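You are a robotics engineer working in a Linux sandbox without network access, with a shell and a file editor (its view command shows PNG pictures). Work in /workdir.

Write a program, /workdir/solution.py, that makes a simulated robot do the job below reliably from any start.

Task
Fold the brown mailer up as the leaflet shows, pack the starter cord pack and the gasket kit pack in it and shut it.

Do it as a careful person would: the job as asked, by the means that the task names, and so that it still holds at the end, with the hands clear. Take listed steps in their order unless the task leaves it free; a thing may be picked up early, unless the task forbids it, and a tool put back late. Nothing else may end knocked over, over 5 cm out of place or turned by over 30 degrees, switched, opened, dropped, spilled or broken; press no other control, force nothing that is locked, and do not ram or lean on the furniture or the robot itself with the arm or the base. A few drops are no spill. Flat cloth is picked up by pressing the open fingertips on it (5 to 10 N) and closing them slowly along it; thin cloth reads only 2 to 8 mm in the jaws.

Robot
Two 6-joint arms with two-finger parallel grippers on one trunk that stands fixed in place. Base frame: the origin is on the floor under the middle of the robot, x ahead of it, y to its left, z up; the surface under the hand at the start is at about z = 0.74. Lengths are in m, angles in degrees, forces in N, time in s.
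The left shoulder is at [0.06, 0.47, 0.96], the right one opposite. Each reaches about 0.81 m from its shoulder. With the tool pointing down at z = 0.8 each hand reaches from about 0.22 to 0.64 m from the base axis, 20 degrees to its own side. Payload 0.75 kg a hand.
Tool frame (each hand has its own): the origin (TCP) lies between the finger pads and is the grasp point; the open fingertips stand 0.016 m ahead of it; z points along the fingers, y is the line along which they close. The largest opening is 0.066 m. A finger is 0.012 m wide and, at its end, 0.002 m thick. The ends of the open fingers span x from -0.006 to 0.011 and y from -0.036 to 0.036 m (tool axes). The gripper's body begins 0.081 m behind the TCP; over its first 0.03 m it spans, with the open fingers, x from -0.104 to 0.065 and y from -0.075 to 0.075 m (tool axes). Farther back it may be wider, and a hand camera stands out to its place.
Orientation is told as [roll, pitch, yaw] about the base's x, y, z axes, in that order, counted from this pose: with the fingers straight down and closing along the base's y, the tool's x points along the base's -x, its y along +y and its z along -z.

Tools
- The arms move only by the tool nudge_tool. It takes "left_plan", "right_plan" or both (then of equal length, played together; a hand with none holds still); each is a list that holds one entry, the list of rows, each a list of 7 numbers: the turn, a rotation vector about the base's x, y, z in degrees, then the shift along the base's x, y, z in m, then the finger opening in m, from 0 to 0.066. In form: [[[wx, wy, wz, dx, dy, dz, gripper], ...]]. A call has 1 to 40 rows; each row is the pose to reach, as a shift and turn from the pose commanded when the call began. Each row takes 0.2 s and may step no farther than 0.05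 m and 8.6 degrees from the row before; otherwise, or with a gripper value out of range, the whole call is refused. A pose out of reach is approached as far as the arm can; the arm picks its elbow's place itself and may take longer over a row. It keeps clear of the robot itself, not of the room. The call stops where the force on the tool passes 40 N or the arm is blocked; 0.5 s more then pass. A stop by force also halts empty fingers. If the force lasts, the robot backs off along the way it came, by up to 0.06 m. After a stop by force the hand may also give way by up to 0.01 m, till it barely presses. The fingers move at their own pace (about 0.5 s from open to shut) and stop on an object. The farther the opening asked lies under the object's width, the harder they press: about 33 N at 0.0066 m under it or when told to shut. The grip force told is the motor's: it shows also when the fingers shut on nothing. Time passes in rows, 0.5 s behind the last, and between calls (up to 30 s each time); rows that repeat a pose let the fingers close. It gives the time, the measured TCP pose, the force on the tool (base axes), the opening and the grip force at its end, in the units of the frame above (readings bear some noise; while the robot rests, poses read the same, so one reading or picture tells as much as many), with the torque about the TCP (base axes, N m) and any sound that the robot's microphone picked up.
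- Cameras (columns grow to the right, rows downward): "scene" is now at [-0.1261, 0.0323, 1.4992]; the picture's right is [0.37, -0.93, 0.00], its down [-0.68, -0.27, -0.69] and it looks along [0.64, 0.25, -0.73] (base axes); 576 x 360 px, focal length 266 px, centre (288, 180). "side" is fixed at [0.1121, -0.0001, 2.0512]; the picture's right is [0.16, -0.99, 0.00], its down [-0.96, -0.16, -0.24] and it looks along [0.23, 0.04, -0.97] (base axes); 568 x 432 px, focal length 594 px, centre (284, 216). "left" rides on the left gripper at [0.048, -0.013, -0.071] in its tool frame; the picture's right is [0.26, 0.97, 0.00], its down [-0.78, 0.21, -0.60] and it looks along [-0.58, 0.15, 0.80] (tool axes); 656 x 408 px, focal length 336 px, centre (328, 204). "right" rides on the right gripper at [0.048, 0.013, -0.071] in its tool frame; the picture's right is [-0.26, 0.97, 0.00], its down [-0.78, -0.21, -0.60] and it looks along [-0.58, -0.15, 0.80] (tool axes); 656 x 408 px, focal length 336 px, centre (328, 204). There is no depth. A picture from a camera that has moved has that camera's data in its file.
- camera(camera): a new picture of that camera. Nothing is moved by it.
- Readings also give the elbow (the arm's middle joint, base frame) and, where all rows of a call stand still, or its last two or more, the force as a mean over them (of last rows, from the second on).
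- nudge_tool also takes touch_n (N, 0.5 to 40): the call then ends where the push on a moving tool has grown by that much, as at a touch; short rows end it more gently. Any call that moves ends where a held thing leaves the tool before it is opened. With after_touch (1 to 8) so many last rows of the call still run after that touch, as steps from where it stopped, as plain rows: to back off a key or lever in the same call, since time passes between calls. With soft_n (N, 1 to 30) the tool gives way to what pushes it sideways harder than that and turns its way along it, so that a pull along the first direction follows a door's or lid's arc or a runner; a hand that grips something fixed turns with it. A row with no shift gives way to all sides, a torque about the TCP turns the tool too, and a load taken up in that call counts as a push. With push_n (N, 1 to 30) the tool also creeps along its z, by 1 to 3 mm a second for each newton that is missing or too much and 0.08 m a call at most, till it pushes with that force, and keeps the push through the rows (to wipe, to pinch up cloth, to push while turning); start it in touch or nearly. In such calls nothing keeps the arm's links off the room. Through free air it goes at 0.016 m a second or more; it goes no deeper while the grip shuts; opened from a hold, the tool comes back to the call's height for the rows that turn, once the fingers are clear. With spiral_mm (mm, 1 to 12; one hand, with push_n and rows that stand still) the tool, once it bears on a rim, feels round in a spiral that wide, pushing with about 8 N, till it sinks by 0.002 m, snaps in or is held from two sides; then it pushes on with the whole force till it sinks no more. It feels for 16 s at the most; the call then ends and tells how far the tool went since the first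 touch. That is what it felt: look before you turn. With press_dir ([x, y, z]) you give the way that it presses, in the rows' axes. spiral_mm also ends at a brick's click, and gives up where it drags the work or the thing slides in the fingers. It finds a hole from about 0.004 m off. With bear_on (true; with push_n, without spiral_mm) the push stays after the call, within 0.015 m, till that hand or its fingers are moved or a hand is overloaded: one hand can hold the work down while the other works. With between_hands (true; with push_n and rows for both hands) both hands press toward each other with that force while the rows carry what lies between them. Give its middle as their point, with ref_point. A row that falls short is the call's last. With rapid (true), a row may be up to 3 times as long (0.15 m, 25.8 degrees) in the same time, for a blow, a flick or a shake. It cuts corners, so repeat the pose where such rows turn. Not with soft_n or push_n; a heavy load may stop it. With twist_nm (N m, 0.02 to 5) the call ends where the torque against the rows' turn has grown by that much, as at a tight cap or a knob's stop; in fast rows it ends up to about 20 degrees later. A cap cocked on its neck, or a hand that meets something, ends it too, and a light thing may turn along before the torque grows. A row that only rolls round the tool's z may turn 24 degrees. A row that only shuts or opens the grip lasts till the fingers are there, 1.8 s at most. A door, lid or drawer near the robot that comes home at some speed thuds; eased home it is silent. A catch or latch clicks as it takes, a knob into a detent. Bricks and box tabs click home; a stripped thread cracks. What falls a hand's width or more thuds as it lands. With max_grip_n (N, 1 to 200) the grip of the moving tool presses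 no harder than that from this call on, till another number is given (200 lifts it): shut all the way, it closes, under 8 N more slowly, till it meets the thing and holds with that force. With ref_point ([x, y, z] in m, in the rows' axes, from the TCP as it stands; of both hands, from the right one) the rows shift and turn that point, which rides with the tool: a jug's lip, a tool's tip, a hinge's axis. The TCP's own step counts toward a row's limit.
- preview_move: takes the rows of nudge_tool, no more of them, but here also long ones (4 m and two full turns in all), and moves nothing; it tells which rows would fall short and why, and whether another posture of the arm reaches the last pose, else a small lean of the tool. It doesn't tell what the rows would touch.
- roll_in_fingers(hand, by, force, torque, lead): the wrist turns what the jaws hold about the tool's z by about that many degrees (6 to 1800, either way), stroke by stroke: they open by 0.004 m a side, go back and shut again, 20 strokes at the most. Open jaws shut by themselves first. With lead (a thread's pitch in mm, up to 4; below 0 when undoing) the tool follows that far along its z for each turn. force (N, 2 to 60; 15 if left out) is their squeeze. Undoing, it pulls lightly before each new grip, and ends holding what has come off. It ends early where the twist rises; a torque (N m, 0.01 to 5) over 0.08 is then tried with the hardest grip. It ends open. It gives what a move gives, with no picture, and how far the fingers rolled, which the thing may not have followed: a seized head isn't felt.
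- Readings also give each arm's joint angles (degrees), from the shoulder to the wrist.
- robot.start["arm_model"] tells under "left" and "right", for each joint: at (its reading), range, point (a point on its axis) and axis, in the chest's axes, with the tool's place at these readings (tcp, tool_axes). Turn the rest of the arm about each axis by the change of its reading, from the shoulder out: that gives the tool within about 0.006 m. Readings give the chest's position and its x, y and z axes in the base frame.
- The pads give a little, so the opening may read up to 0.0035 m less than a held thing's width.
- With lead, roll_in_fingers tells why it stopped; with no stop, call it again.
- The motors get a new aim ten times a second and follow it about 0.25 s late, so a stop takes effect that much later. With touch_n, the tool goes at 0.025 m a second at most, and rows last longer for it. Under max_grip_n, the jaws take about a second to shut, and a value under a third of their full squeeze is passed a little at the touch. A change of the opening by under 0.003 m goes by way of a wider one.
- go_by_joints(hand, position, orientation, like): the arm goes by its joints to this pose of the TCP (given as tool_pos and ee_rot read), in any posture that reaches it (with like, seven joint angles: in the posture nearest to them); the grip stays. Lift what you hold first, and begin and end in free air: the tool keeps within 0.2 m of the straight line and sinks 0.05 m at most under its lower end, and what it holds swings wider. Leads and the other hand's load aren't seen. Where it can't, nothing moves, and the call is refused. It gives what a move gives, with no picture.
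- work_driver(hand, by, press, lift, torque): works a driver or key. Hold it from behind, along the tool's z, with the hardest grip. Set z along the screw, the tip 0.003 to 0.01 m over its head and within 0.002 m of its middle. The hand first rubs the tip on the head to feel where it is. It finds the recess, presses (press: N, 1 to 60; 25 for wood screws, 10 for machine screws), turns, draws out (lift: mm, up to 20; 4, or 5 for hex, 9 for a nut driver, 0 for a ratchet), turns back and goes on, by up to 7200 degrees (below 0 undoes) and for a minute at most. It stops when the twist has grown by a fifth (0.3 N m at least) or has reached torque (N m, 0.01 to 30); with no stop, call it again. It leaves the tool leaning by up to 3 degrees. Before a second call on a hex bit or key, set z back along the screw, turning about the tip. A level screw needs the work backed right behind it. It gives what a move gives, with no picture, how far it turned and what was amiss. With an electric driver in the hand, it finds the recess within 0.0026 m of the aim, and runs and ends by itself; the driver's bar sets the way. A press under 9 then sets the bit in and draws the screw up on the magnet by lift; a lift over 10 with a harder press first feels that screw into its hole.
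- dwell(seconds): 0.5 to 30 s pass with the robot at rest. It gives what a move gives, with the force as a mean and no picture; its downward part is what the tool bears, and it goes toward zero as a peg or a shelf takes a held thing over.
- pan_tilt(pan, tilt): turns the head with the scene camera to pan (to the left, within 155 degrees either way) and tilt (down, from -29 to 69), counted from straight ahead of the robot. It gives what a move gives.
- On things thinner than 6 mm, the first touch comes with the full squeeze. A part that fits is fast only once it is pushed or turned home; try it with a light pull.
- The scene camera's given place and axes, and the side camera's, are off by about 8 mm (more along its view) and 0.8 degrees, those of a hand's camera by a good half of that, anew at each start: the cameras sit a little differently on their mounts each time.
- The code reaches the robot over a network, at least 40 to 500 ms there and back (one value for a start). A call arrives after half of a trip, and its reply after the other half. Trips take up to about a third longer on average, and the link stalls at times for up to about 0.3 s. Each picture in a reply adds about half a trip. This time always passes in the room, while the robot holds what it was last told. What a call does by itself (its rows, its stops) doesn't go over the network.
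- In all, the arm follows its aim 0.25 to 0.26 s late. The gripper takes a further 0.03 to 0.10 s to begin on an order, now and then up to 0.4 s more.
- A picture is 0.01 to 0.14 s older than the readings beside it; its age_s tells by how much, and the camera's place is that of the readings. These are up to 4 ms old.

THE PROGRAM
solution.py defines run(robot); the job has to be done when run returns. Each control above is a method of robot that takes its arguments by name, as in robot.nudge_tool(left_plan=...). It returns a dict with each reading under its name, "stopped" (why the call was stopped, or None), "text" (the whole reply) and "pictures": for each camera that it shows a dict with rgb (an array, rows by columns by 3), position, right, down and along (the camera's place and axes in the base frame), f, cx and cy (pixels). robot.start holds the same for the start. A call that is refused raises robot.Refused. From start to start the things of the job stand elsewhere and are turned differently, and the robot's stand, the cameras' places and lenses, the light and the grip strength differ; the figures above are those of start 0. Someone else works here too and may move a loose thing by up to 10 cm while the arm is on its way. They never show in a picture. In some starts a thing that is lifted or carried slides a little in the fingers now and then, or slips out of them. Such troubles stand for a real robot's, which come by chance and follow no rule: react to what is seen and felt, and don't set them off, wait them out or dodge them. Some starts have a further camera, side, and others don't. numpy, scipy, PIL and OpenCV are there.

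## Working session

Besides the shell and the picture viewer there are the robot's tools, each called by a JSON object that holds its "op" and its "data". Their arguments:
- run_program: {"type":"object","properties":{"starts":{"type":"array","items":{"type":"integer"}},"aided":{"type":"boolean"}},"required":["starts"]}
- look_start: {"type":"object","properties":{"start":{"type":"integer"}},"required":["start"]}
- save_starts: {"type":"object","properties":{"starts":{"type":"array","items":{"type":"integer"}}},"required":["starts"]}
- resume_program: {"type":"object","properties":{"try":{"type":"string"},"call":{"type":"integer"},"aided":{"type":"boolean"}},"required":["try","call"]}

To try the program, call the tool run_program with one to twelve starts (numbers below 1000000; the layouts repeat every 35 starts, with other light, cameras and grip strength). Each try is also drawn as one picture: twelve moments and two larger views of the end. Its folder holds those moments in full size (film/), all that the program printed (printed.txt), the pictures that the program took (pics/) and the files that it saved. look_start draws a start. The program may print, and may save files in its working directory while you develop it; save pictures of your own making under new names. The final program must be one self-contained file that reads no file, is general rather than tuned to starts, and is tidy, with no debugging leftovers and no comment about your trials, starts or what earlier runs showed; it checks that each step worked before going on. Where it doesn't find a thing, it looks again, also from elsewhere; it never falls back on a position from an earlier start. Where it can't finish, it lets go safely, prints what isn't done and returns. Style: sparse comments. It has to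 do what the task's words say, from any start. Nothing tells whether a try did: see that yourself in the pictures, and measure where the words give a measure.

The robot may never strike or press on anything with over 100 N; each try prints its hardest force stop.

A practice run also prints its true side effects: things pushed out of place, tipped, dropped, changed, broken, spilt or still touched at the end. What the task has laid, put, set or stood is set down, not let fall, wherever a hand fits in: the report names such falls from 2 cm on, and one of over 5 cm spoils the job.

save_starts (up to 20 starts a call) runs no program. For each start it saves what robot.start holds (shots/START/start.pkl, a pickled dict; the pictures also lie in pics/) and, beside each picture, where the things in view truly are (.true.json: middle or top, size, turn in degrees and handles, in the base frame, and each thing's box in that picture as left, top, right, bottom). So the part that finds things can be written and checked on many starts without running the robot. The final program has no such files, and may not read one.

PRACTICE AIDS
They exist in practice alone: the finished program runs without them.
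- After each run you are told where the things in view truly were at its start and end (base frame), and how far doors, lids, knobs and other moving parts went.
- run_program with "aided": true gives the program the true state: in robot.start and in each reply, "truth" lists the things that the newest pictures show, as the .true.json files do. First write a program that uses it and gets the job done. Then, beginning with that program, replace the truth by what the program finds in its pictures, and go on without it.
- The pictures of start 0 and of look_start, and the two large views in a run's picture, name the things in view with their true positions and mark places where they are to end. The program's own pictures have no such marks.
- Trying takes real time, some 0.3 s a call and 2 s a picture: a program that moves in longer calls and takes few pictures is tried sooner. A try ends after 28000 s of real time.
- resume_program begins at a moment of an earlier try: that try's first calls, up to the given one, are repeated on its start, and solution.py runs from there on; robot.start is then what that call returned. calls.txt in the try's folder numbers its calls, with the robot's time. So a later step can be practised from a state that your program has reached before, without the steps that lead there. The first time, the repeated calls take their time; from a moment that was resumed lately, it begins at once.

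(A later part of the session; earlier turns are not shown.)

```bash
cd /workdir/dev; cat kin.py model.py see.py
```

```text
import numpy as np
from scipy.spatial.transform import Rotation as Rot

DOWN = np.diag([-1.0, 1.0, -1.0])
SIGN = {"left": 1.0, "right": -1.0}
UPPER, FORE, HAND = np.hypot(0.3, 0.06), 0.3, 0.2
KINK = np.degrees(np.arctan2(0.06, 0.3))


def unit(v):
    v = np.asarray(v, float)
    return v / np.linalg.norm(v)


def rot(axis, deg):
    axis = np.eye(3)["xyz".index(axis)] if isinstance(axis, str) else unit(axis)
    return Rot.from_rotvec(axis * np.radians(deg)).as_matrix()


def from_rpy(rpy):
    return Rot.from_euler("xyz", rpy, degrees=True).as_matrix() @ DOWN


def to_rpy(R):
    return Rot.from_matrix(R @ DOWN).as_euler("xyz", degrees=True)


def pose(p, R):
    T = np.eye(4)
    T[:3, :3], T[:3, 3] = R, p
    return T


def shoulder(hand):
    return np.array([0.06, 0.47 * SIGN[hand], 0.96])


def fk(hand, q):
    s = -SIGN[hand]
    R1 = rot("z", s * q[0])
    R2 = R1 @ rot("y", q[1])
    e = shoulder(hand) + R2 @ [0.06, 0, 0.3]
    R3 = R2 @ rot("y", q[2])
    w = e + R3 @ [0, 0, FORE]
    R6 = R3 @ rot("z", s * q[3]) @ rot("y", q[4]) @ rot("z", s * q[5])
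    return pose(w + R6 @ [0, 0, HAND], R6), e, w


def ik(hand, T, flip=False):
    s = -SIGN[hand]
    d = T[:3, 3] - HAND * T[:3, 2] - shoulder(hand)
    r, L = np.hypot(d[0], d[1]), np.linalg.norm(d)
    if L >= UPPER + FORE:
        return None
    q1 = s * np.degrees(np.arctan2(d[1], d[0]))
    a = np.degrees(np.arccos((UPPER**2 + L**2 - FORE**2) / (2 * UPPER * L)))
    b = np.degrees(np.arccos((L**2 - UPPER**2 - FORE**2) / (2 * UPPER * FORE)))
    q2 = np.degrees(np.arctan2(r, d[2])) - a - KINK
    q3 = b + KINK
    W = (rot("z", s * q1) @ rot("y", q2 + q3)).T @ T[:3, :3]
    u, v, w = Rot.from_matrix(W).as_euler("ZYZ", degrees=True)
    if flip:
        u, v, w = u - 180 * np.sign(u), -v, w - 180 * np.sign(w)
    return np.array([q1, q2, q3, s * u, v, s * w])


def jacobian(hand, q):
    s = -SIGN[hand]
    T, e, w = fk(hand, q)
    R1 = rot("z", s * q[0])
    R3 = R1 @ rot("y", q[1] + q[2])
    axes = [np.array([0, 0, s]), R1[:, 1], R1[:, 1], s * R3[:, 2], (R3 @ rot("z", s * q[3]))[:, 1], s * T[:3, 2]]
    at = [shoulder(hand)] * 2 + [e, w, w, w]
    return np.array([[*np.cross(a, T[:3, 3] - p), *a] for a, p in zip(axes, at)]).T
import copy
import cv2

THICK = 0.003


def _mirror(pts):
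    return [(x, -y) for x, y in pts[::-1]]


def _panels():
    # name: parent, a point on the crease, its axis, outline in the flat blank (mm)
    notch = [(-119.5 + 10 * np.cos(a), 10 * np.sin(a)) for a in np.radians([90, 54, 18, -18, -54, -90])]
    corner = [(263.5 + 22 * np.sin(a), 55 + 22 * np.cos(a)) for a in np.radians([0, 22.5, 45, 67.5, 90])]
    P = {
        "base": (None, None, None, [(-56.5, -93.2), (56.5, -93.2), (56.5, 93.2), (-56.5, 93.2)]),
        "front": ("base", (-56.5, 0), (0, 1, 0), [(-56.5, -90), (-56.5, 90), (-119.5, 90)] + notch + [(-119.5, -90)]),
        "back": ("base", (56.5, 0), (0, -1, 0), [(56.5, -90), (119.6, -90), (119.6, 90), (56.5, 90)]),
        "lid": ("back", (119.6, 0), (0, -1, 0), [(119.6, -82), (229.3, -82), (229.3, 82), (119.6, 82)]),
        "tuck": ("lid", (229.3, 0), (0, -1, 0), [(229.3, -77)] + _mirror(corner)[::-1] + corner[::-1] + [(229.3, 77)]),
    }
    ear = [(59.5, 90), (117.3, 90), (115.5, 116), (101, 141.5), (62.8, 141.5), (59.5, 138)]
    sides = {
        "fear": ("front", 90, [(-x, y) for x, y in ear[::-1]]),
        "bear": ("back", 90, ear),
        "outer": ("base", 93.2, [(-57.5, 93.2), (57.5, 93.2), (57.5, 156.3), (-57.5, 156.3)]),
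        "top": ("outer", 156.3, [(-53.4, 156.3), (53.4, 156.3), (53.4, 163.2), (-53.4, 163.2)]),
        "inner": ("top", 163.2, [(-53.4, 163.2), (53.4, 163.2), (50.5, 223.4), (-50.5, 223.4)]),
        "wing": ("lid", 82, [(121.5, 82), (221.5, 82), (203, 135), (168, 135), (152, 125.7), (136, 112), (125, 96)]),
    }
    for name, (parent, y, pts) in sides.items():
        for side, s in (("L", 1), ("R", -1)):
            P[name + side] = (parent + side if parent in sides else parent, (0, s * y), (s, 0, 0), pts if s > 0 else _mirror(pts))
    out = {}
    for k, (parent, at, axis, pts) in P.items():
        pts = np.array(pts, float) / 1000
        if np.sum(pts[:, 0] * np.roll(pts[:, 1], -1) - pts[:, 1] * np.roll(pts[:, 0], -1)) < 0:
            pts = pts[::-1]
        out[k] = (parent, at and np.array([*at, 0.0]) / 1000, axis, np.column_stack([pts, np.zeros(len(pts))]))
    return out


PANELS = _panels()


def fold(angles):
    T = {"base": np.eye(4)}
    for k, (parent, at, axis, _) in PANELS.items():
        if parent:
            R = rot(axis, angles.get(k, 0.0))
            T[k] = T[parent] @ pose(at - R @ at, R)
    return T


def apply(T, X):
    return np.asarray(X) @ T[:3, :3].T + T[:3, 3]


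def inv(T):
    return pose(-T[:3, :3].T @ T[:3, 3], T[:3, :3].T)


def twist(v):
    return pose(v[3:6], Rot.from_rotvec(v[:3]).as_matrix())
from scipy.ndimage import map_coordinates
from scipy.optimize import least_squares

TABLE = 0.74
MID = TABLE + THICK / 2
UP = np.array([0, 0, 1.0])
PLATE = (0.175, 0.84)
PACKS = {1: (0.090, 0.052, 0.019), -1: (0.076, 0.050, 0.018)}
COLOUR = {1: "green", -1: "blue"}
MOUNT = {h: pose([0.048, -0.0128 * s, -0.0712 - 0.0008 * s], Rot.from_matrix(
    [[0.256 * s, -0.7757, -0.5769], [0.9667, 0.2054 * s, 0.1527 * s], [0, -0.5968, 0.8024]]).as_matrix()) for h, s in SIGN.items()}
FINGER = np.array([[16.5, 19.6, -25], [8.2, 2.4, 15.6], [8.2, 0, 15.6], [-1.5, 0, 15.6], [-21.5, 5.5, -40]]) / 1000
FINGER_HULL = np.array([(8.2, 0, 16), (8.2, 2.4, 16), (-1.5, 0, 16), (-1.5, 2.4, 16), (26, 5, -40), (19, 21, -30), (22, 24, -40),
                        (-21.5, 5, -40), (-16, 24, -40), (31, 6, -52), (31, 25, -52), (-26, 6, -52), (-26, 25, -52)]) / 1000


def flat(x, y, yaw, z=MID):
    return pose([x, y, z], rot("z", yaw))


def place(B):
    return np.r_[B[:2, 3], np.degrees(np.arctan2(B[1, 0], B[0, 0]))]


def untwist(T):
    return np.r_[Rot.from_matrix(T[:3, :3]).as_rotvec(), T[:3, 3]]


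class Slab:
    """A flat convex piece, with points along its rim and their outward normals."""

    def __init__(self, corners, thick, spacing):
        self.thick, X, N = thick, [], []
        self.corners = np.vstack([corners + z * thick * UP for z in (-0.5, 0.5)])
        for a, b in zip(corners, np.roll(corners, -1, 0)):
            n = max(1, int(np.linalg.norm(b - a) / spacing))
            X += [a + (k + 0.5) / n * (b - a) for k in range(n)]
            N += [np.cross(unit(b - a), UP)] * n
        self.rim, self.normals = np.array(X), np.array(N)
        hull = cv2.convexHull(corners[:, :2].astype(np.float32))[:, 0]
        self.sides = np.array([[b[1] - a[1], a[0] - b[0], a[1] * b[0] - a[0] * b[1]] / np.linalg.norm(b - a) for a, b in zip(hull, np.roll(hull, -1, 0))])

    def outside(self, Y):
        return (Y[..., :2] @ self.sides[:, :2].T + self.sides[:, 2]).max(-1)


SLABS = {k: Slab(p[3], THICK, 0.005) for k, p in PANELS.items()}
SLABS.update({s: Slab(np.array([(-1, -1, 0), (1, -1, 0), (1, 1, 0), (-1, 1, 0)]) * size / 2, size[2], 0.003) for s, size in PACKS.items()})


def placed(B, angles):
    return {k: B @ F for k, F in fold(angles).items()}


class View:
    def __init__(self, pic, white=None):
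        self.f, self.c = pic["f"], np.array([pic["cx"], pic["cy"]]) - 0.5
        self.pose = pose(pic["position"], Rot.from_matrix(np.column_stack([pic["right"], pic["down"], pic["along"]])).as_matrix())
        self.rgb = cv2.GaussianBlur(np.asarray(pic["rgb"], np.float32), (0, 0), 0.7)
        self.grey = self.rgb.mean(2)
        self.hidden = np.zeros(self.grey.shape, np.uint8)
        self.white = self.table_colour() if white is None else white
        R, G, B = (self.rgb / self.white).transpose(2, 0, 1)
        glare = np.clip((self.rgb[..., 0] - 232) / 20, 0, 1)
        self.tint = {"card": np.clip((R - B) / (R + B + 30) / 0.16 + 0.7 * glare, 0, 1),
                     "green": np.clip((G - np.maximum(R, B)) / (G + 30) / 0.2, 0, 1), "blue": np.clip((B - R) / (B + 30) / 0.35, 0, 1)}
        self.sharp = {"card": (R - SHARP * B) / (cv2.blur(R, (15, 15)) + 30) / 0.35, "green": self.tint["green"], "blue": self.tint["blue"]}

    def table_colour(self):
        spots = np.mgrid[0.25:0.56:0.01, -0.3:0.55:0.01, TABLE:1].reshape(3, -1).T
        uv = self.pixels(spots)
        u, v = uv[self.clear(uv)].astype(int).T
        colours = self.rgb[v, u] / self.grey[v, u, None].clip(1)
        colours = colours[(self.grey[v, u] > 60) & (self.rgb[v, u, 0] < 240)]
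        order = np.argsort(colours[:, 0] - colours[:, 2])
        return np.median(colours[order[len(order) // 10:len(order) // 2]], 0).astype(np.float32)

    def project(self, Y):
        return Y[..., :2] / np.maximum(Y[..., 2:], 1e-3) * self.f + self.c

    def pixels(self, X):
        return self.project(apply(inv(self.pose), X))

    def paint(self, mask, X):
        cv2.fillConvexPoly(mask, cv2.convexHull(np.clip(self.pixels(X) * 8, -1e5, 1e5).astype(np.int32)), 1, shift=3)

    def clear(self, uv, margin=4, mask=None):
        H, W = self.grey.shape
        ok = (uv[:, 0] > margin) & (uv[:, 0] < W - margin - 1) & (uv[:, 1] > margin) & (uv[:, 1] < H - margin - 1)
        u, v = np.round(uv[ok]).astype(int).T
        ok[ok] = (self.hidden if mask is None else mask)[v, u] == 0
        return ok

    def outline(self, frames, whole=False):
        """Points on the silhouette of the slabs in these frames, their outward normals across the view, and their slabs."""
        mask, X, N, owners = np.zeros_like(self.hidden), [], [], []
        for k, F in frames.items():
            slab, eye = SLABS[k], apply(inv(F), self.pose[:3, 3])
            self.paint(mask, apply(F, slab.corners))
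            side_seen = ((eye - slab.rim) * slab.normals).sum(1) > 0
            rim = slab.rim + np.outer(np.where(side_seen, -0.5, 0.5) * np.sign(eye[2]) * slab.thick, UP)
            across = np.cross(np.cross(UP, slab.normals), eye - rim) * np.sign(eye[2])
            X.append(apply(F, rim)), N.append(across @ F[:3, :3].T), owners.extend([k] * len(rim))
        X, N = np.vstack(X), np.vstack(N)
        N /= np.linalg.norm(N, axis=1, keepdims=True)
        depth = apply(inv(self.pose), X)[:, 2:]
        ok = depth[:, 0] > 0.03
        for px in (2, 5):
            uv = self.pixels(X + px * depth / self.f * N)
            ok &= self.clear(uv, mask=mask) & (whole | self.clear(uv))
        return X[ok], N[ok], np.array(owners, object)[ok]

    def contrast(self, colour, moves, X, N, width):
        """For each move of the outline, how much more of the colour lies just inside it than just outside."""
        px = width * self.f / np.median(apply(inv(self.pose), X)[:, 2])
        image = np.pad(np.where(self.hidden, np.nan, cv2.GaussianBlur(self.tint[colour], (0, 0), px / 2)), 1, constant_values=np.nan)
        M, every = (inv(self.pose) @ moves).astype(np.float32), max(1, len(X) // 120)
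        sides = []
        for P in (X - width * N, X + width * N):
            uv = self.project(P[::every].astype(np.float32) @ M[:, :3, :3].transpose(0, 2, 1) + M[:, None, :3, 3]) + 1.5
            sides.append(image[uv[..., 1].clip(0, len(image) - 1).astype(int), uv[..., 0].clip(0, image.shape[1] - 1).astype(int)])
        return np.nansum(sides[0] - sides[1], 1) / sides[0].shape[1]

    def edges(self, image, X, N, reach):
        """How far along N (pixels) the image falls most steeply, how deeply, and the pixels that a metre along N makes."""
        uv = self.pixels(X)
        along = np.cross(N, X - self.pose[:3, 3])
        d, out = self.pixels(X + 1e-4 * along) - uv, self.pixels(X + 1e-4 * N) - uv
        n = np.column_stack([-d[:, 1], d[:, 0]]) / (np.linalg.norm(d, axis=1)[:, None] + 1e-12)
        gain = (n * out).sum(1) * 1e4
        n *= np.sign(gain)[:, None]
        s = np.arange(-reach - 2, reach + 2.01, 0.5)
        Q = uv[:, None] + s[None, :, None] * n[:, None]
        profile = map_coordinates(image, [Q[..., 1], Q[..., 0]], order=1, mode="nearest")
        fall, s = profile[:, :-4] - profile[:, 4:], s[2:-2]
        i, j = np.arange(len(X)), (fall * np.exp(-0.5 * (s / reach) ** 2)).argmax(1).clip(2, len(s) - 3)
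        w = np.stack([np.maximum(fall[i, j + k] - 0.5 * fall[i, j], 0) for k in range(-2, 3)], 1) + 1e-9
        off = s[j] + 0.5 * (w @ np.arange(-2, 3)) / w.sum(1)
        return off, fall[i, j] * self.clear(uv + off[:, None] * n), np.abs(gain)

    def settle(self, image, X, N, reach, floor, stiff, start=None):
        """Moves the camera so that the outline lies on the image's edges; gives the misses and the information gained."""
        off, height, gain = self.edges(image, X, N, reach)
        ok, W = height > floor, inv(self.pose)
        g = N[ok] @ W[:3, :3].T * gain[ok, None]
        J = np.hstack([np.cross(apply(W, X[ok]), g), g])
        step = solve(J, off[ok], 0.22 * reach, np.array(stiff), 0 if start is None else untwist(inv(start) @ self.pose))
        self.pose = self.pose @ inv(twist(step))
        miss = off[ok] - J @ step
        return miss, J.T @ (J / (1 + (miss[:, None] / (0.22 * reach)) ** 2))


SHARP = 0.8


def solve(J, off, scale, stiff, rest):
    """A robust least-squares step, with springs that draw it toward `rest`."""
    step = np.zeros(J.shape[1])
    for _ in range(5):
        w = 1 / (1 + ((off - J @ step) / scale) ** 2)
        step = np.linalg.solve(J.T @ (J * w[:, None]) + np.diag(stiff), J.T @ (w * off) + stiff * rest)
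    return step


def find_mount(hand, views, gap):
    """The hand camera's true place in the tool frame, from the outline of the open fingers."""
    X, D = [], []
    for s in (1, -1):
        V = (FINGER + [0, gap / 2, 0]) * [1, s, 1]
        for a, b, n in ((0, 1, 24), (2, 3, 8), (3, 4, 24)):
            X.append(V[a] + ((np.arange(n) + 0.5) / n)[:, None] * (V[b] - V[a]))
            D.append(np.tile(s * unit(V[b] - V[a]), (n, 1)))
    X, D, tries = np.vstack(X), np.vstack(D), []
    view, dark = copy.copy(views[0]), -np.mean([v.grey for v in views], 0)
    view.hidden = np.zeros_like(view.hidden)
    for d in [np.zeros(3)] + [0.007 * s * e for e in np.eye(3) for s in (1, -1)]:
        view.pose = MOUNT[hand] @ pose(d, np.eye(3))
        for reach in (40, 40, 25, 12, 6, 3):
            N = np.cross(X - view.pose[:3, 3], D)
            miss, _ = view.settle(dark, X, N / np.linalg.norm(N, axis=1, keepdims=True), reach, 12, [2e4] * 3 + [3e4] * 3, MOUNT[hand])
        tries.append(((np.abs(miss) < 1).sum() / len(X), view.pose))
    return max(tries, key=lambda t: t[0])


def grid(*ranges):
    return np.stack(np.meshgrid(*(np.arange(-n, n + 1) * step for n, step in ranges)), -1).reshape(-1, len(ranges))


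def seek(views, colour, frames, centre, far, turn, step):
    """The slide and turn about the centre that best lays the slabs on that colour, and its score."""
    steps = grid(*[(round(far / step), step)] * 2, (round(turn / 6), 6))
    moves = np.tile(np.eye(4), (len(steps), 1, 1))
    moves[:, :3, :3] = Rot.from_euler("z", steps[:, 2:], degrees=True).as_matrix()
    moves[:, :2, 3] = centre[:2] + steps[:, :2] - moves[:, :2, :2] @ centre[:2]
    outlines = [(v, *v.outline(frames, True)[:2]) for v in views]
    score = sum(v.contrast(colour, moves, X, N, step) for v, X, N in outlines if len(X) > 10) + np.zeros(len(moves))
    return moves[score.argmax()], score.max()


def register(view, frames, swing=0):
    """Finds the camera's pose from the mailer's outline; gives the information on it, or None where the outline doesn't fit."""
    X, N, _ = view.outline(frames, True)
    if swing and len(X) > 20:
        turns = np.array([view.pose @ pose([0, 0, 0], R) @ inv(view.pose) for R in Rot.from_rotvec(grid(*[(swing // 2, 2)] * 3), degrees=True).as_matrix()])
        view.pose = inv(turns[view.contrast("card", turns, X, N, 0.012).argmax()]) @ view.pose
    for reach in (20, 20, 12, 12) * bool(swing) + (8, 6, 4, 3):
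        X, N, _ = view.outline(frames)
        if len(X) < 40:
            return None
        miss, info = view.settle(view.sharp["card"], X, N, reach, 0.15, [1e3] * 3 + [1e4] * 3)
    view.share = (np.abs(miss) < 1.5).sum() / len(X), len(X)
    return info if (np.abs(miss) < 1.5).sum() > 0.55 * len(X) else None
```

```bash
cd /workdir/dev; cat arm.py plan.py
```

```text
HANDS = ("left", "right")
OPEN = 0.066
STICK = np.array([0.15, 1.02, 0.48, 0.17, 0.24, 0.21])
SPRING = np.array([130, 265, 227, 35, 37, 10.4])
LIMITS = np.array([(-170, 170), (-100, 68), (20, 175), (-170, 170), (-104, 122), (-172, 172)])


class Failed(Exception):
    pass


def between(A, B, t):
    turn = Rot.from_matrix(B[:3, :3] @ A[:3, :3].T).as_rotvec()
    return pose(A[:3, 3] + t * (B[:3, 3] - A[:3, 3]), Rot.from_rotvec(t * turn).as_matrix() @ A[:3, :3])


def apart(A, B):
    return np.linalg.norm(B[:3, 3] - A[:3, 3]), np.degrees(Rot.from_matrix(B[:3, :3] @ A[:3, :3].T).magnitude())


def shift(T, d):
    return pose(T[:3, 3] + d, T[:3, :3])


def tool(z, y):
    z = unit(z)
    y = unit(np.asarray(y, float) - np.dot(y, z) * z)
    return np.column_stack([np.cross(y, z), y, z])


def sag(q):
    """Degrees by which gravity bends the shoulder and the elbow beyond their command."""
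    up, fore = np.sin(np.radians([q[1] + KINK, q[1] + q[2]]))
    return np.array([0, 0.38 + 0.95 * up + 0.35 * fore, 0.33 * fore, -0.15, 0, 0])


class Arm:
    """One arm: its calibration, and the command that the robot holds for it."""

    def __init__(self, name):
        self.name, self.sign = name, SIGN[name]
        self.errors = np.zeros(12)
        self.mount = MOUNT[name]
        self.grip, self.gap, self.flip = OPEN, OPEN, False
        self.cmd = self.aim = self.q = None

    def stand(self, errors=None):
        e, c = self.errors if errors is None else errors, shoulder(self.name)
        R = Rot.from_rotvec(e[6:9]).as_matrix()
        return pose(c - R @ c + e[9:12], R)

    def true(self, q, errors=None):
        e = self.errors if errors is None else errors
        return self.stand(e) @ fk(self.name, q + e[:6])[0]

    def joints_for(self, T, flip=None):
        q = ik(self.name, inv(self.stand()) @ T, self.flip if flip is None else flip)
        return None if q is None else q - self.errors[:6]

    def reaches(self, T, flip=None):
        q = self.joints_for(T, flip)
        return q is not None and bool(np.all((q > LIMITS[:, 0]) & (q < LIMITS[:, 1])))

    def pressing(self, T, force):
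        """The aim with which the tool, held up at T, pushes with this force."""
        q = self.joints_for(T)
        return self.true(q + np.degrees(jacobian(self.name, q)[:3].T @ force / SPRING))

    @property
    def at(self):
        return self.true(self.q)


class Rig:
    """The robot, moved and seen in true poses."""

    def __init__(self, robot):
        self.robot, self.arms = robot, {h: Arm(h) for h in HANDS}
        self.clicks, self.white, self.scene = 0, {}, None
        self.note(robot.start)
        for h, a in self.arms.items():
            a.cmd, a.aim = self.told(h), a.at

    def told(self, h):
        return pose(self.r[h + "_tool_pos"], from_rpy(self.r[h + "_ee_rot"]))

    def note(self, reply):
        self.r = reply
        self.clicks += reply["text"].partition("heard:")[2].count("click")
        for h, a in self.arms.items():
            read = np.delete(reply[h + "_joint angles"], 2)
            a.flip, a.gap = bool(read[4] < 0), reply[h + "_finger_gap"]
            q = ik(h, self.told(h), a.flip)
            a.q = q if q is not None and np.abs(q - read).max() < 0.7 else read
        return reply

    def look(self, *cameras):
        self.wait(0.5)
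        views = [View(self.robot.camera(camera=c)["pictures"][c], self.white.get(c)) for c in cameras]
        for camera, view in zip(cameras, views):
            self.white[camera], view.camera = view.white, camera
            view.postures = {h: (a.q, a.gap) for h, a in self.arms.items()}
        return [self.locate(view) for view in views]

    def locate(self, view):
        """Gives the view its camera's pose, and blanks out the robot in it."""
        if view.camera in HANDS:
            view.pose = self.arms[view.camera].true(view.postures[view.camera][0]) @ self.arms[view.camera].mount
        elif self.scene is not None:
            view.pose = self.scene
        view.hidden[:] = 0
        for h, (q, gap) in view.postures.items():
            for s in (1, -1):
                view.paint(view.hidden, apply(self.arms[h].true(q), (FINGER_HULL + [0, gap / 2, 0]) * [1, s, 1]))
            centres, radii = spheres(self.arms[h], q, gap, jaws=False)
            Y = apply(inv(view.pose), centres[0])
            for y, uv, r in zip(Y, view.project(Y), radii):
                if h != view.camera and y[2] > 2 * r and np.abs(uv).max() < 2000:
                    cv2.circle(view.hidden, tuple(map(int, uv)), int(1.15 * view.f * r * np.linalg.norm(y) / y[2] ** 2), 1, -1)
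        if view.camera not in HANDS:
            view.paint(view.hidden, np.array([(x, y, PLATE[1]) for x in (0.05, PLATE[0]) for y in (-0.7, 0.7)]))
        view.hidden = cv2.dilate(view.hidden, np.ones((7, 7) if view.camera in HANDS else (3, 3), np.uint8))
        return view

    def head(self, pan, tilt):
        self.note(self.robot.pan_tilt(pan=pan, tilt=tilt))
        self.scene = None

    def wait(self, seconds):
        self.note(self.robot.dwell(seconds=seconds))

    def command(self, h, C, flip=None):
        like = np.insert(ik(h, C, self.arms[h].flip if flip is None else flip), 2, 0.0)
        self.note(self.robot.go_by_joints(hand=h, position=C[:3, 3].tolist(), orientation=to_rpy(C[:3, :3]).tolist(), like=like.tolist()))
        self.arms[h].cmd = C

    def jump(self, h, q):
        self.command(h, fk(h, q - sag(q))[0], q[4] < 0)
        self.arms[h].aim = self.arms[h].true(q)

    def commands(self, h, poses):
        """The poses to command so that the true tool follows the given ones in spite of friction and sag."""
        a, out = self.arms[h], []
        last, way = a.q, np.zeros(6)
        for T in poses:
            q = a.joints_for(T)
            if q is None:
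                raise Failed(f"the {h} hand can't reach {np.round(T[:3, 3], 3)}")
            way = np.clip(way + (q - last) / 0.06, -1, 1)
            last = q
            out.append(fk(h, q + way * STICK - sag(q))[0])
        return out

    def move(self, step=0.03, turn=7.0, hold=0, grip=None, by_joints=False, **options):
        """Takes the true tools through the poses given as left= and right=, with one opening for each or for all."""
        ways = {h: options.pop(h) for h in HANDS if h in options}
        ways = {h: [w] if isinstance(w, np.ndarray) else list(w) for h, w in ways.items()}
        count = len(next(iter(ways.values())))
        poses, gaps = {h: [self.arms[h].aim] for h in ways}, {h: [self.arms[h].grip] for h in ways}
        for k in range(count):
            ends = {h: (poses[h][-1], w[k]) for h, w in ways.items()}
            n = max(max(d / step, t / turn) for d, t in (apart(*e) for e in ends.values()))
            if by_joints:
                n = max(n, *(np.abs(self.arms[h].joints_for(A) - self.arms[h].joints_for(B)).max() / turn for h, (A, B) in ends.items()))
            n = max(1, int(np.ceil(n - 1e-6)))
            for h, (A, B) in ends.items():
                a, parts = self.arms[h], (np.arange(n) + 1) / n
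                if by_joints:
                    qa, qb = a.joints_for(A), a.joints_for(B)
                    poses[h] += [a.true(qa + (qb - qa) * t) for t in parts]
                else:
                    poses[h] += [between(A, B, t) for t in parts]
                g = (grip or {}).get(h, a.grip)
                gaps[h] += [g] * n if np.isscalar(g) else list(gaps[h][-1] + (g[k] - gaps[h][-1]) * parts)
        for g in gaps.values():
            for i in range(1, len(g) - 1):
                if min(abs(g[i] - g[i - 1]), abs(g[-1] - g[i]) or 1) < 0.0033:
                    g[i] = g[i - 1]
        poses, gaps = ({h: p[1:] + p[-1:] * hold for h, p in d.items()} for d in (poses, gaps))
        wanted = {h: [self.arms[h].cmd] + self.commands(h, p) for h, p in poses.items()}
        rows = []
        for i in range(len(next(iter(poses.values())))):
            n = int(max(max(d / 0.049, t / 8.4) for d, t in (apart(c[i], c[i + 1]) for c in wanted.values()))) + 1
            rows += [{h: (between(c[i], c[i + 1], (k + 1) / n), poses[h][i], gaps[h][i]) for h, c in wanted.items()} for k in range(n)]
        for i in range(0, len(rows), 40):
            if stopped := self.send(rows[i:i + 40], options):
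                return stopped

    def send(self, rows, options):
        plans = {}
        for h in rows[0]:
            C = self.arms[h].cmd
            plans[h + "_plan"] = [[[*np.degrees(Rot.from_matrix(T[:3, :3] @ C[:3, :3].T).as_rotvec()).tolist(),
                                    *(T[:3, 3] - C[:3, 3]).tolist(), float(np.clip(g, 0, OPEN))] for T, _, g in (r[h] for r in rows)]]
        reply = self.note(self.robot.nudge_tool(**plans, **options))
        stopped = reply["stopped"] or next((line for line in reply["text"].splitlines() if "out of reach" in line), None)
        for h, a in self.arms.items():
            if h in rows[0]:
                a.cmd, a.aim, a.grip = (fk(h, a.q - sag(a.q))[0], a.at, rows[-1][h][2]) if stopped else rows[-1][h]
        if stopped:
            for h, a in self.arms.items():
                self.command(h, a.cmd)
        return stopped


def calibrate(arms, sights, blank):
    """Fits each arm's joint offsets and stand, and the blank's place, to sights of (hand, joints, M, information)."""
    spread = np.r_[3, 2, 3, 8, 3, 5, [0.006] * 3, [0.005] * 3]
    slack = np.diag([0.0012] * 3 + [0.0004] * 3) ** 2
    roots = [np.linalg.cholesky(np.linalg.inv(np.linalg.inv(info + 1e-3 * np.eye(6)) + slack)).T for _, _, _, info in sights]

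    def misses(x):
        B = flat(*x[24:])
        return [L @ untwist(M @ inv(B) @ arms[h].true(q, x[12 * HANDS.index(h):][:12]) @ arms[h].mount) for (h, q, M, _), L in zip(sights, roots)]

    def cost(x):
        return np.concatenate([m / (1 + m @ m / 40) ** 0.25 for m in misses(x)] + [x[:24] / np.tile(spread, 2), (x[24:] - blank) / [0.05, 0.05, 10]])

    x = least_squares(cost, np.r_[arms["left"].errors, arms["right"].errors, blank], x_scale=np.r_[spread, spread, 0.01, 0.01, 2]).x
    for i, h in enumerate(HANDS):
        arms[h].errors = x[12 * i:12 * i + 12]
    return x[24:], np.array([np.linalg.norm(m) for m in misses(x)])
from scipy.sparse.csgraph import dijkstra

REST = np.array([24, -7, 103, 12, 80, -72.0])
BODY = np.array([(x, y, -90, 22) for x in (-9, 9) for y in range(-60, 61, 20)] + [(-82, 0, -105, 29), (-50, 0, -115, 24), (44, 0, -82, 26)]
                + [(0, 0, z, 35) for z in (-130, -165, -200, -230)]) / 1000
JAW = np.array([(3, 1, 11, 5), (3, 3, 2, 8), (3, 6, -12, 13), (3, 11, -32, 20), (3, 13, -54, 26)]) / 1000


def spheres(arm, Q, gap, jaws=True):
    """Centres (postures x spheres x 3) and radii of the spheres that cover a hand and its forearm."""
    s, Q = -arm.sign, np.atleast_2d(Q) + arm.errors[:6]
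    fore = Rot.from_euler("ZY", np.column_stack([s * Q[:, 0], Q[:, 1] + Q[:, 2]]), degrees=True)
    R = (fore * Rot.from_euler("ZYZ", Q[:, 3:] * [s, 1, s], degrees=True)).as_matrix()
    elbow = shoulder(arm.name) + Rot.from_euler("ZY", Q[:, :2] * [s, 1], degrees=True).apply([0.06, 0, 0.3])
    line = elbow[:, None] + np.linspace(0, FORE, 8)[:, None] * fore.apply([0, 0, 1])[:, None]
    jaw = JAW + [0, gap / 2, 0, 0]
    hand = np.vstack([BODY, jaw, jaw * [1, -1, 1, 1]]) if jaws else BODY
    centres = line[:, -1:] + np.einsum("nij,kj->nki", R, hand[:, :3] + [0, 0, HAND])
    return apply(arm.stand(), np.hstack([centres, line])), np.r_[hand[:, 3], [0.035] * 8]


class Room:
    """What a flying hand must keep clear of: the furniture, the mailer, the packs and the other arm."""

    def __init__(self, frames, balls):
        self.frames, self.balls = {k: inv(F) for k, F in frames.items()}, balls

    def clearance(self, C, r):
        x, z = C[..., 0], C[..., 2]
        d = [z - TABLE, np.hypot(np.maximum(x - PLATE[0], 0), np.maximum(z - PLATE[1], 0)), 0.63 + 0.15 * (z - TABLE) - x]
        d.append((np.linalg.norm(C[..., None, :] - self.balls[:, :3], axis=-1) - self.balls[:, 3]).min(-1))
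        for k, M in self.frames.items():
            Y = apply(M, C)
            d.append(np.hypot(np.maximum(SLABS[k].outside(Y), 0), Y[..., 2]) - THICK / 2)
        return (np.min(d, 0) - r).min(-1)

    def route(self, arm, goal, gap, load=None):
        """Postures on a short way to the goal posture, with room to spare."""

        def free(Q):
            C, r = spheres(arm, Q, gap)
            if load:
                C, r = np.hstack([C, (C[:, len(BODY), None] + C[:, len(BODY) + len(JAW), None]) / 2]), np.r_[r, load]
            return self.clearance(C, r)

        ends = [arm.joints_for(arm.aim), goal]
        tight = free(ends)

        def cost(a, b):
            Q = np.linspace(a, b, int(np.abs((b - a) * [1, 1, 1, 0.6, 0.6, 0.3]).max() / 1.5) + 2)
            need = np.min([t - 0.001 + 0.0012 * np.abs(Q - e).max(1) for t, e in zip(tight, ends)] + [np.full(len(Q), 0.022)], 0)
            return 5 + np.abs(b - a).max() + 4e4 * np.maximum(need - free(Q), 0).max()

        if cost(*ends) < 5.1 + np.abs(ends[0] - ends[1]).max():
            return [goal]
        nodes = ends + [np.r_[REST[:5], q[5]] for q in ends] + [np.r_[REST[:3] + [-5, -10, 10], q[3:]] for q in ends]
        for q in ends:
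            T = arm.true(q)
            for back, up, out in ((0.05, 0, 0), (0, 0.05, 0), (0.1, 0, 0), (0, 0.11, 0), (0, 0.04, 0.08), (0, 0.1, 0.12), (0.05, 0.05, 0.16)):
                via = shift(T, -back * T[:3, 2] + [0, out * arm.sign, up])
                if arm.reaches(via, q[4] < 0):
                    nodes.append(arm.joints_for(via, q[4] < 0))
        costs = np.array([[cost(a, b) if i < k else 0 for k, b in enumerate(nodes)] for i, a in enumerate(nodes)])
        before = dijkstra(costs, directed=False, indices=1, return_predecessors=True)[1]
        way = [before[0]]
        while way[-1] != 1:
            way.append(before[way[-1]])
        return [nodes[i] for i in way]
```

```bash
cd /workdir/dev; sed -n 1,260p job.py
```

```text
NAME = {1: "left", -1: "right"}
SIDE = {1: "L", -1: "R"}
WALL = {1: "back", -1: "front"}
HOME = np.array([0.395, 0.0, 0.0])
# heading, tilt and roll of the hand, the camera's distance and the wrist's branch, for the calibration pictures
SIGHTS = [(-25, 20, -40, 0.26, 0), (0, 25, 80, 0.27, 0), (105, 30, 110, 0.3, 0), (55, 10, -30, 0.24, 0), (-5, 70, -130, 0.3, 0),
          (75, 50, -160, 0.3, 1), (-35, 55, -90, 0.26, 1), (-20, 70, -170, 0.3, 1)]
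GRASP = pose([0, 0, 0], rot("y", 10) @ DOWN) @ pose([-0.003, 0, -0.0145], np.eye(3))


def cos(a):
    return np.cos(np.radians(a))


def sin(a):
    return np.sin(np.radians(a))


def leaning(way, tilt, camera):
    """Fingers tilted along this way and closing in that plane, with the hand's camera to the given side."""
    d = unit([way[0], way[1], 0])
    R = tool(d * sin(tilt) - UP * cos(tilt), -d * cos(tilt) - UP * sin(tilt))
    return R if R[:, 0] @ camera > 0 else R @ rot("z", 180)


def tip_at(p, R, gap=0.0, finger=0):
    return pose(np.asarray(p) - R @ [0.0033, finger * (gap / 2 + 0.001), 0.0156], R)


def back_off(T, d):
    return shift(T, -d * T[:3, 2])


def ear_of(e, s):
    return WALL[e][0] + "ear" + SIDE[s]


class Bench:
    """What is known of the mailer and the packs, and the hands' moves among them."""

    def __init__(self, rig):
        self.rig, self.arms = rig, {s: rig.arms[h] for s, h in NAME.items()}
        self.B, self.angles = None, {k: 0.0 for k in PANELS if k != "base"}
        self.packs, self.holding = {}, {}

    def point(self, x, y, z):
        return apply(self.B, np.array([x, y, z - 1.5]) / 1000)

    def way(self, x, y):
        return self.B[:3, :3] @ unit([x, y, 0])

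    def on(self, panel, x, y, z=0, **angles):
        return apply(self.B @ fold({**self.angles, **angles})[panel], np.array([x, y, z]) / 1000)

    def tip(self, s, finger=0):
        return apply(self.arms[s].at, [0.0033, finger * (self.arms[s].gap / 2 + 0.001), 0.0156])

    def near(self, goal, far, turn):
        off = place(self.B) - goal
        return np.hypot(*off[:2]) < far and abs(off[2]) < turn

    def go(self, s, poses, grip=None, **options):
        if self.rig.move(**{NAME[s]: poses}, grip=None if grip is None else {NAME[s]: grip}, **options):
            raise Failed(f"the {NAME[s]} hand was stopped")

    def both(self, poses, grip=None, **options):
        if self.rig.move(**{h: poses(s) for s, h in NAME.items()}, grip=None if grip is None else dict.fromkeys(HANDS, grip), **options):
            raise Failed("the hands were stopped")

    def fly(self, s, T, grip=None, load=None, flip=False):
        """Takes a hand through free air to a pose or a posture."""
        arm, other = self.arms[s], self.arms[-s]
        centres, radii = spheres(other, other.q, other.grip)
        balls = np.vstack([np.column_stack([centres[0], radii])] + [[*apply(P, [x, 0, -0.015]), 0.034] for P in self.packs.values() for x in (-0.025, 0.025)])
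        room = Room({} if self.B is None else placed(self.B, self.angles), balls)
        if T.ndim == 2 and not arm.reaches(T, flip):
            raise Failed(f"the {arm.name} hand can't reach {np.round(T[:3, 3], 2)}")
        way = room.route(arm, arm.joints_for(T, flip) if T.ndim == 2 else T, max(arm.grip, grip or 0), load)
        if min(q[4] * np.sign(arm.q[4]) for q in way + [arm.q]) < 15:
            for q in way:
                self.rig.jump(arm.name, q)
            way = way[-1:]
        self.go(s, [arm.true(q) for q in way], grip, by_joints=True, step=0.045, turn=8)

    def rest(self, *sides):
        for s in sides:
            if s in self.holding:
                T = self.holding.pop(s)
                self.go(s, [shift(T, 0.006 * UP), back_off(T, 0.09)], step=0.02)
            if np.abs(self.arms[s].q - REST).max() > 4 or self.arms[s].grip < OPEN:
                self.fly(s, REST)
                self.go(s, self.arms[s].aim, OPEN)

    def hold(self, s, p, R):
        """Pins the mailer to the table with the shut fingers."""
        T = tip_at(p, R)
        self.fly(s, shift(T, 0.04 * UP), 0)
        self.go(s, shift(T, 0.01 * UP), step=0.015)
        self.go(s, [T, self.arms[s].pressing(T, -14 * UP)], step=0.005, hold=1)
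        self.holding[s] = T

    def eased(self, s, p, R):
        """R, rolled as far as the wrist needs with the hand's camera toward the lid."""
        roll = (self.arms[s].joints_for(tip_at(p, R))[5] - 90) % 360 - 270
        return R @ rot("z", -s * max(0, -163 - roll))

    def survey(self):
        """Finds the flat mailer, and calibrates arms and cameras on it."""
        rig = self.rig
        self.rest(1, -1)
        rig.head(0, 34)
        B = flat(0.36, 0.08, 0)
        views = rig.look("scene", *HANDS)
        for chosen in (views[:1], views[1:]):
            move, score = seek(chosen, "card", placed(B, {}), B[:3, 3], 0.24, 66, 0.016)
            if score > 0.3:
                break
        else:
            raise Failed("no flat mailer in sight")
        self.B, views = move @ B, views[1:]
        for s, arm in self.arms.items():
            x, y, z = self.point(50, 0, 0)
            for heading, tilt, roll, far, flip in SIGHTS:
                R = rot("z", s * (heading - 90)) @ rot("y", -tilt) @ DOWN @ rot("z", s * roll)
                T = pose([x, s * max(s * y + 0.04, -0.1), z] - R @ apply(arm.mount, far * unit([0, -0.25, 1])), R)
                if arm.reaches(T, flip):
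                    self.fly(s, T, flip=flip)
                    views += rig.look(arm.name)
            self.rest(s)
            arm.mount = find_mount(arm.name, [v for v in views if v.camera == arm.name], arm.gap)[1]
        for swing in (12, 0):
            fits = [(v, register(rig.locate(v), placed(self.B, {}), swing)) for v in views]
            sights = [(v.camera, v.postures[v.camera][0], inv(v.pose) @ self.B, info) for v, info in fits if info is not None]
            if min(sum(h == sight[0] for sight in sights) for h in HANDS) < 4:
                raise Failed("too few clear views of the mailer")
            blank, misses = calibrate(rig.arms, sights, place(self.B))
            self.B = flat(*blank)
        self.st(1, f"calibrated {len(sights)}/{len(views)} {np.median(misses):.1f} {misses.max():.1f}")
        for arm in self.arms.values():
            arm.aim = arm.at


class Job(Bench):
    def lift(self, s, edge, d, length, camera):
        """Raises a flat flap: a fingertip pushes on its edge and carries it up by friction."""
        arm, R = self.arms[s], leaning(d, 8, camera)
        f = -np.sign(R[:, 1] @ d)

        def T(p, push=0, down=0):
            return arm.pressing(tip_at(p, R, OPEN, f), push * d - down * UP)

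        edge = np.r_[edge[:2], TABLE + 0.0003]
        out = edge - 0.008 * d
        self.fly(s, T(out + 0.05 * UP), OPEN)
        self.go(s, T(out + 0.008 * UP), step=0.015)
        self.go(s, [T(out), T(out, 0, 3), T(edge, 3, 3.5), T(edge, 6, 4)], step=0.004)
        self.st(s, "pushed", f)
        p = self.tip(s, f)
        arc = [T(p + length * ((1 - cos(t)) * d + sin(t) * UP), 5 * cos(t) + 0.5 * sin(t), 5 * sin(t) - 0.5 * cos(t)) for t in range(0, 56, 4)]
        self.go(s, [T(p, 5, 1)] + arc, step=0.004)
        self.st(s, "lifted", f)
        self.go(s, [shift(arm.at, 0.02 * UP - 0.015 * d), shift(arm.at, 0.03 * UP - 0.04 * d)], step=0.015)

    def drag(self, goal):
        """Slides the flat mailer to the goal under a fingertip of each hand."""
        start = place(self.B)
        end = goal + [0, 0, 5 * np.clip((goal[2] - start[2]) / 20, -1, 1)]

        def T(s, f, z, force=0):
            R = rot("z", f[2] - (start[2] + goal[2]) / 2) @ leaning([0.5, -s], 18, [-1, 0, 0])
            return self.arms[s].pressing(tip_at(apply(flat(*f), np.array([10, 85 * s, z - 1.5]) / 1000), R), -force * UP)

        for s in NAME:
            self.fly(s, T(s, start, 50), 0)
        self.both(lambda s: T(s, start, 15))
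        self.both(lambda s: [T(s, start, 3), T(s, start, 3, 5)], step=0.005)
        self.both(lambda s: [T(s, start + (end - start) * t, 3, 5) for t in np.linspace(0, 1, 7)[1:]], step=0.01, turn=5)
        self.both(lambda s: [T(s, end, 3), T(s, end, 60)])
        self.B = flat(*goal)
        self.rest(1, -1)

    def wall(self, e, s, goal):
        """Raises the back (e = 1) or front wall by the ear on side s, and brings the mailer to the goal on the way."""
        wall, ear = WALL[e], ear_of(e, s)

        def handle(B, t):
            R = tool([-e * sin(38), -s * cos(38), 0], [0, 0, e * s])
            bend = np.interp(t, [0, 30, 60, 90, 120, 150], [50, 38, 22, 0, -18, -27])
            return B @ fold({wall: t, ear: bend})[ear] @ pose(np.array([96 * e, 129 * s, 0]) / 1000, R)

        def under(y, z):
            return tip_at(self.point(88 * e, y * s, z), H[:3, :3], OPEN, -e * s)

        def at(t):
            return flat(*(start + (goal - start) * np.clip((t - 20) / 120, 0, 1)))

        self.hold(-s, self.point(35 * e, -35 * s, 3), leaning(self.way(0.3, s), 25, self.way(-1, 0)))
        self.observe("held")
        self.lift(s, self.point(82 * e, 141.5 * s, 0), self.way(0, -s), 0.0515, self.way(-1, 0))
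        self.observe("ear lifted")
        H, start = handle(self.B, 0), place(self.B)
        self.fly(s, under(170, 50))
        self.go(s, [under(155, 7), under(132, 6), shift(H, e * s * H[:3, 1] * 0.031)], step=0.01)
        self.go(s, [H], [0], step=0.006, hold=3)
        self.st(s, "gripped")
        if self.arms[s].gap < 0.001:
            raise Failed("the fingers missed the ear")
        self.rest(-s)
        self.go(s, [handle(at(t), t) for t in np.linspace(0, 152, 20)[1:]], step=0.01, turn=6)
        self.st(s, wall)
        self.rig.wait(10)
        self.go(s, [handle(at(180), t) for t in np.linspace(152, 108, 6)[1:]], step=0.01, turn=6)
        self.st(s, "return")
        H = handle(at(180), 108)
        self.go(s, H, 0.04, hold=2)
        self.go(s, back_off(H, 0.06))
        self.st(s, "off")
        self.B, self.angles[wall] = at(180), 88
        self.rest(s)

    def slide(self, s, goal):
        """Slides the mailer to the goal by its front wall."""
        grip = fold(self.angles)["front"] @ pose(np.array([-108, 35 * s, 0]) / 1000, tool([1, 0, 0], [0, 0, s]))
        self.fly(s, back_off(self.B @ grip, 0.05), 0.04)
        self.go(s, self.B @ grip, step=0.015)
        self.go(s, self.B @ grip, 0, hold=3)
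        self.st(s, "gripped")
        self.B = flat(*goal)
        self.go(s, self.B @ grip, step=0.012, turn=5)
        self.go(s, self.B @ grip, 0.03, hold=2)
        self.go(s, back_off(self.B @ grip, 0.05))
        self.st(s, "slid")
        self.rest(s)

    def hold_inside(self, s):
        if s not in self.holding:
            self.rest(-s)
            self.hold(s, self.point(-15, 25 * s, 3), leaning(self.way(0, -s), 24, self.way(1, 0)))
            self.observe("held inside")

    def ear(self, e, s):
        """Sweeps an ear in, far past square so that it stays."""
        name = ear_of(e, s)
        headings = [22, 20, 18, 20, 24] if e > 0 else [-3, 0, -3, -14, -24]

        def T(t):
            a, tilt = (np.interp(t, [-20, 45, 100, 140, 172], v) for v in (headings, [45, 47, 50, 50, 49]))
            return tip_at(self.on(name, 70 * e, 134 * s, -5, **{name: t}), leaning(self.way(sin(a), -s * cos(a)), tilt, self.way(1, 0)))

        self.hold_inside(-s)
        first = self.angles[name] - 22
        self.fly(s, shift(T(first), 0.06 * self.way(0, s) + 0.05 * UP), 0)
        self.go(s, [shift(T(first), 0.025 * self.way(0, s)), T(first)], step=0.015)
        self.go(s, [T(t) for t in np.linspace(first, 155, 19)[1:]], step=0.008)
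        self.st(s, name)
        self.rig.wait(6)
        self.go(s, [T(t) for t in np.linspace(155, 65, 8)[1:]], step=0.012)
        self.go(s, shift(T(65), 0.05 * self.way(0, s) + 0.04 * UP))
```

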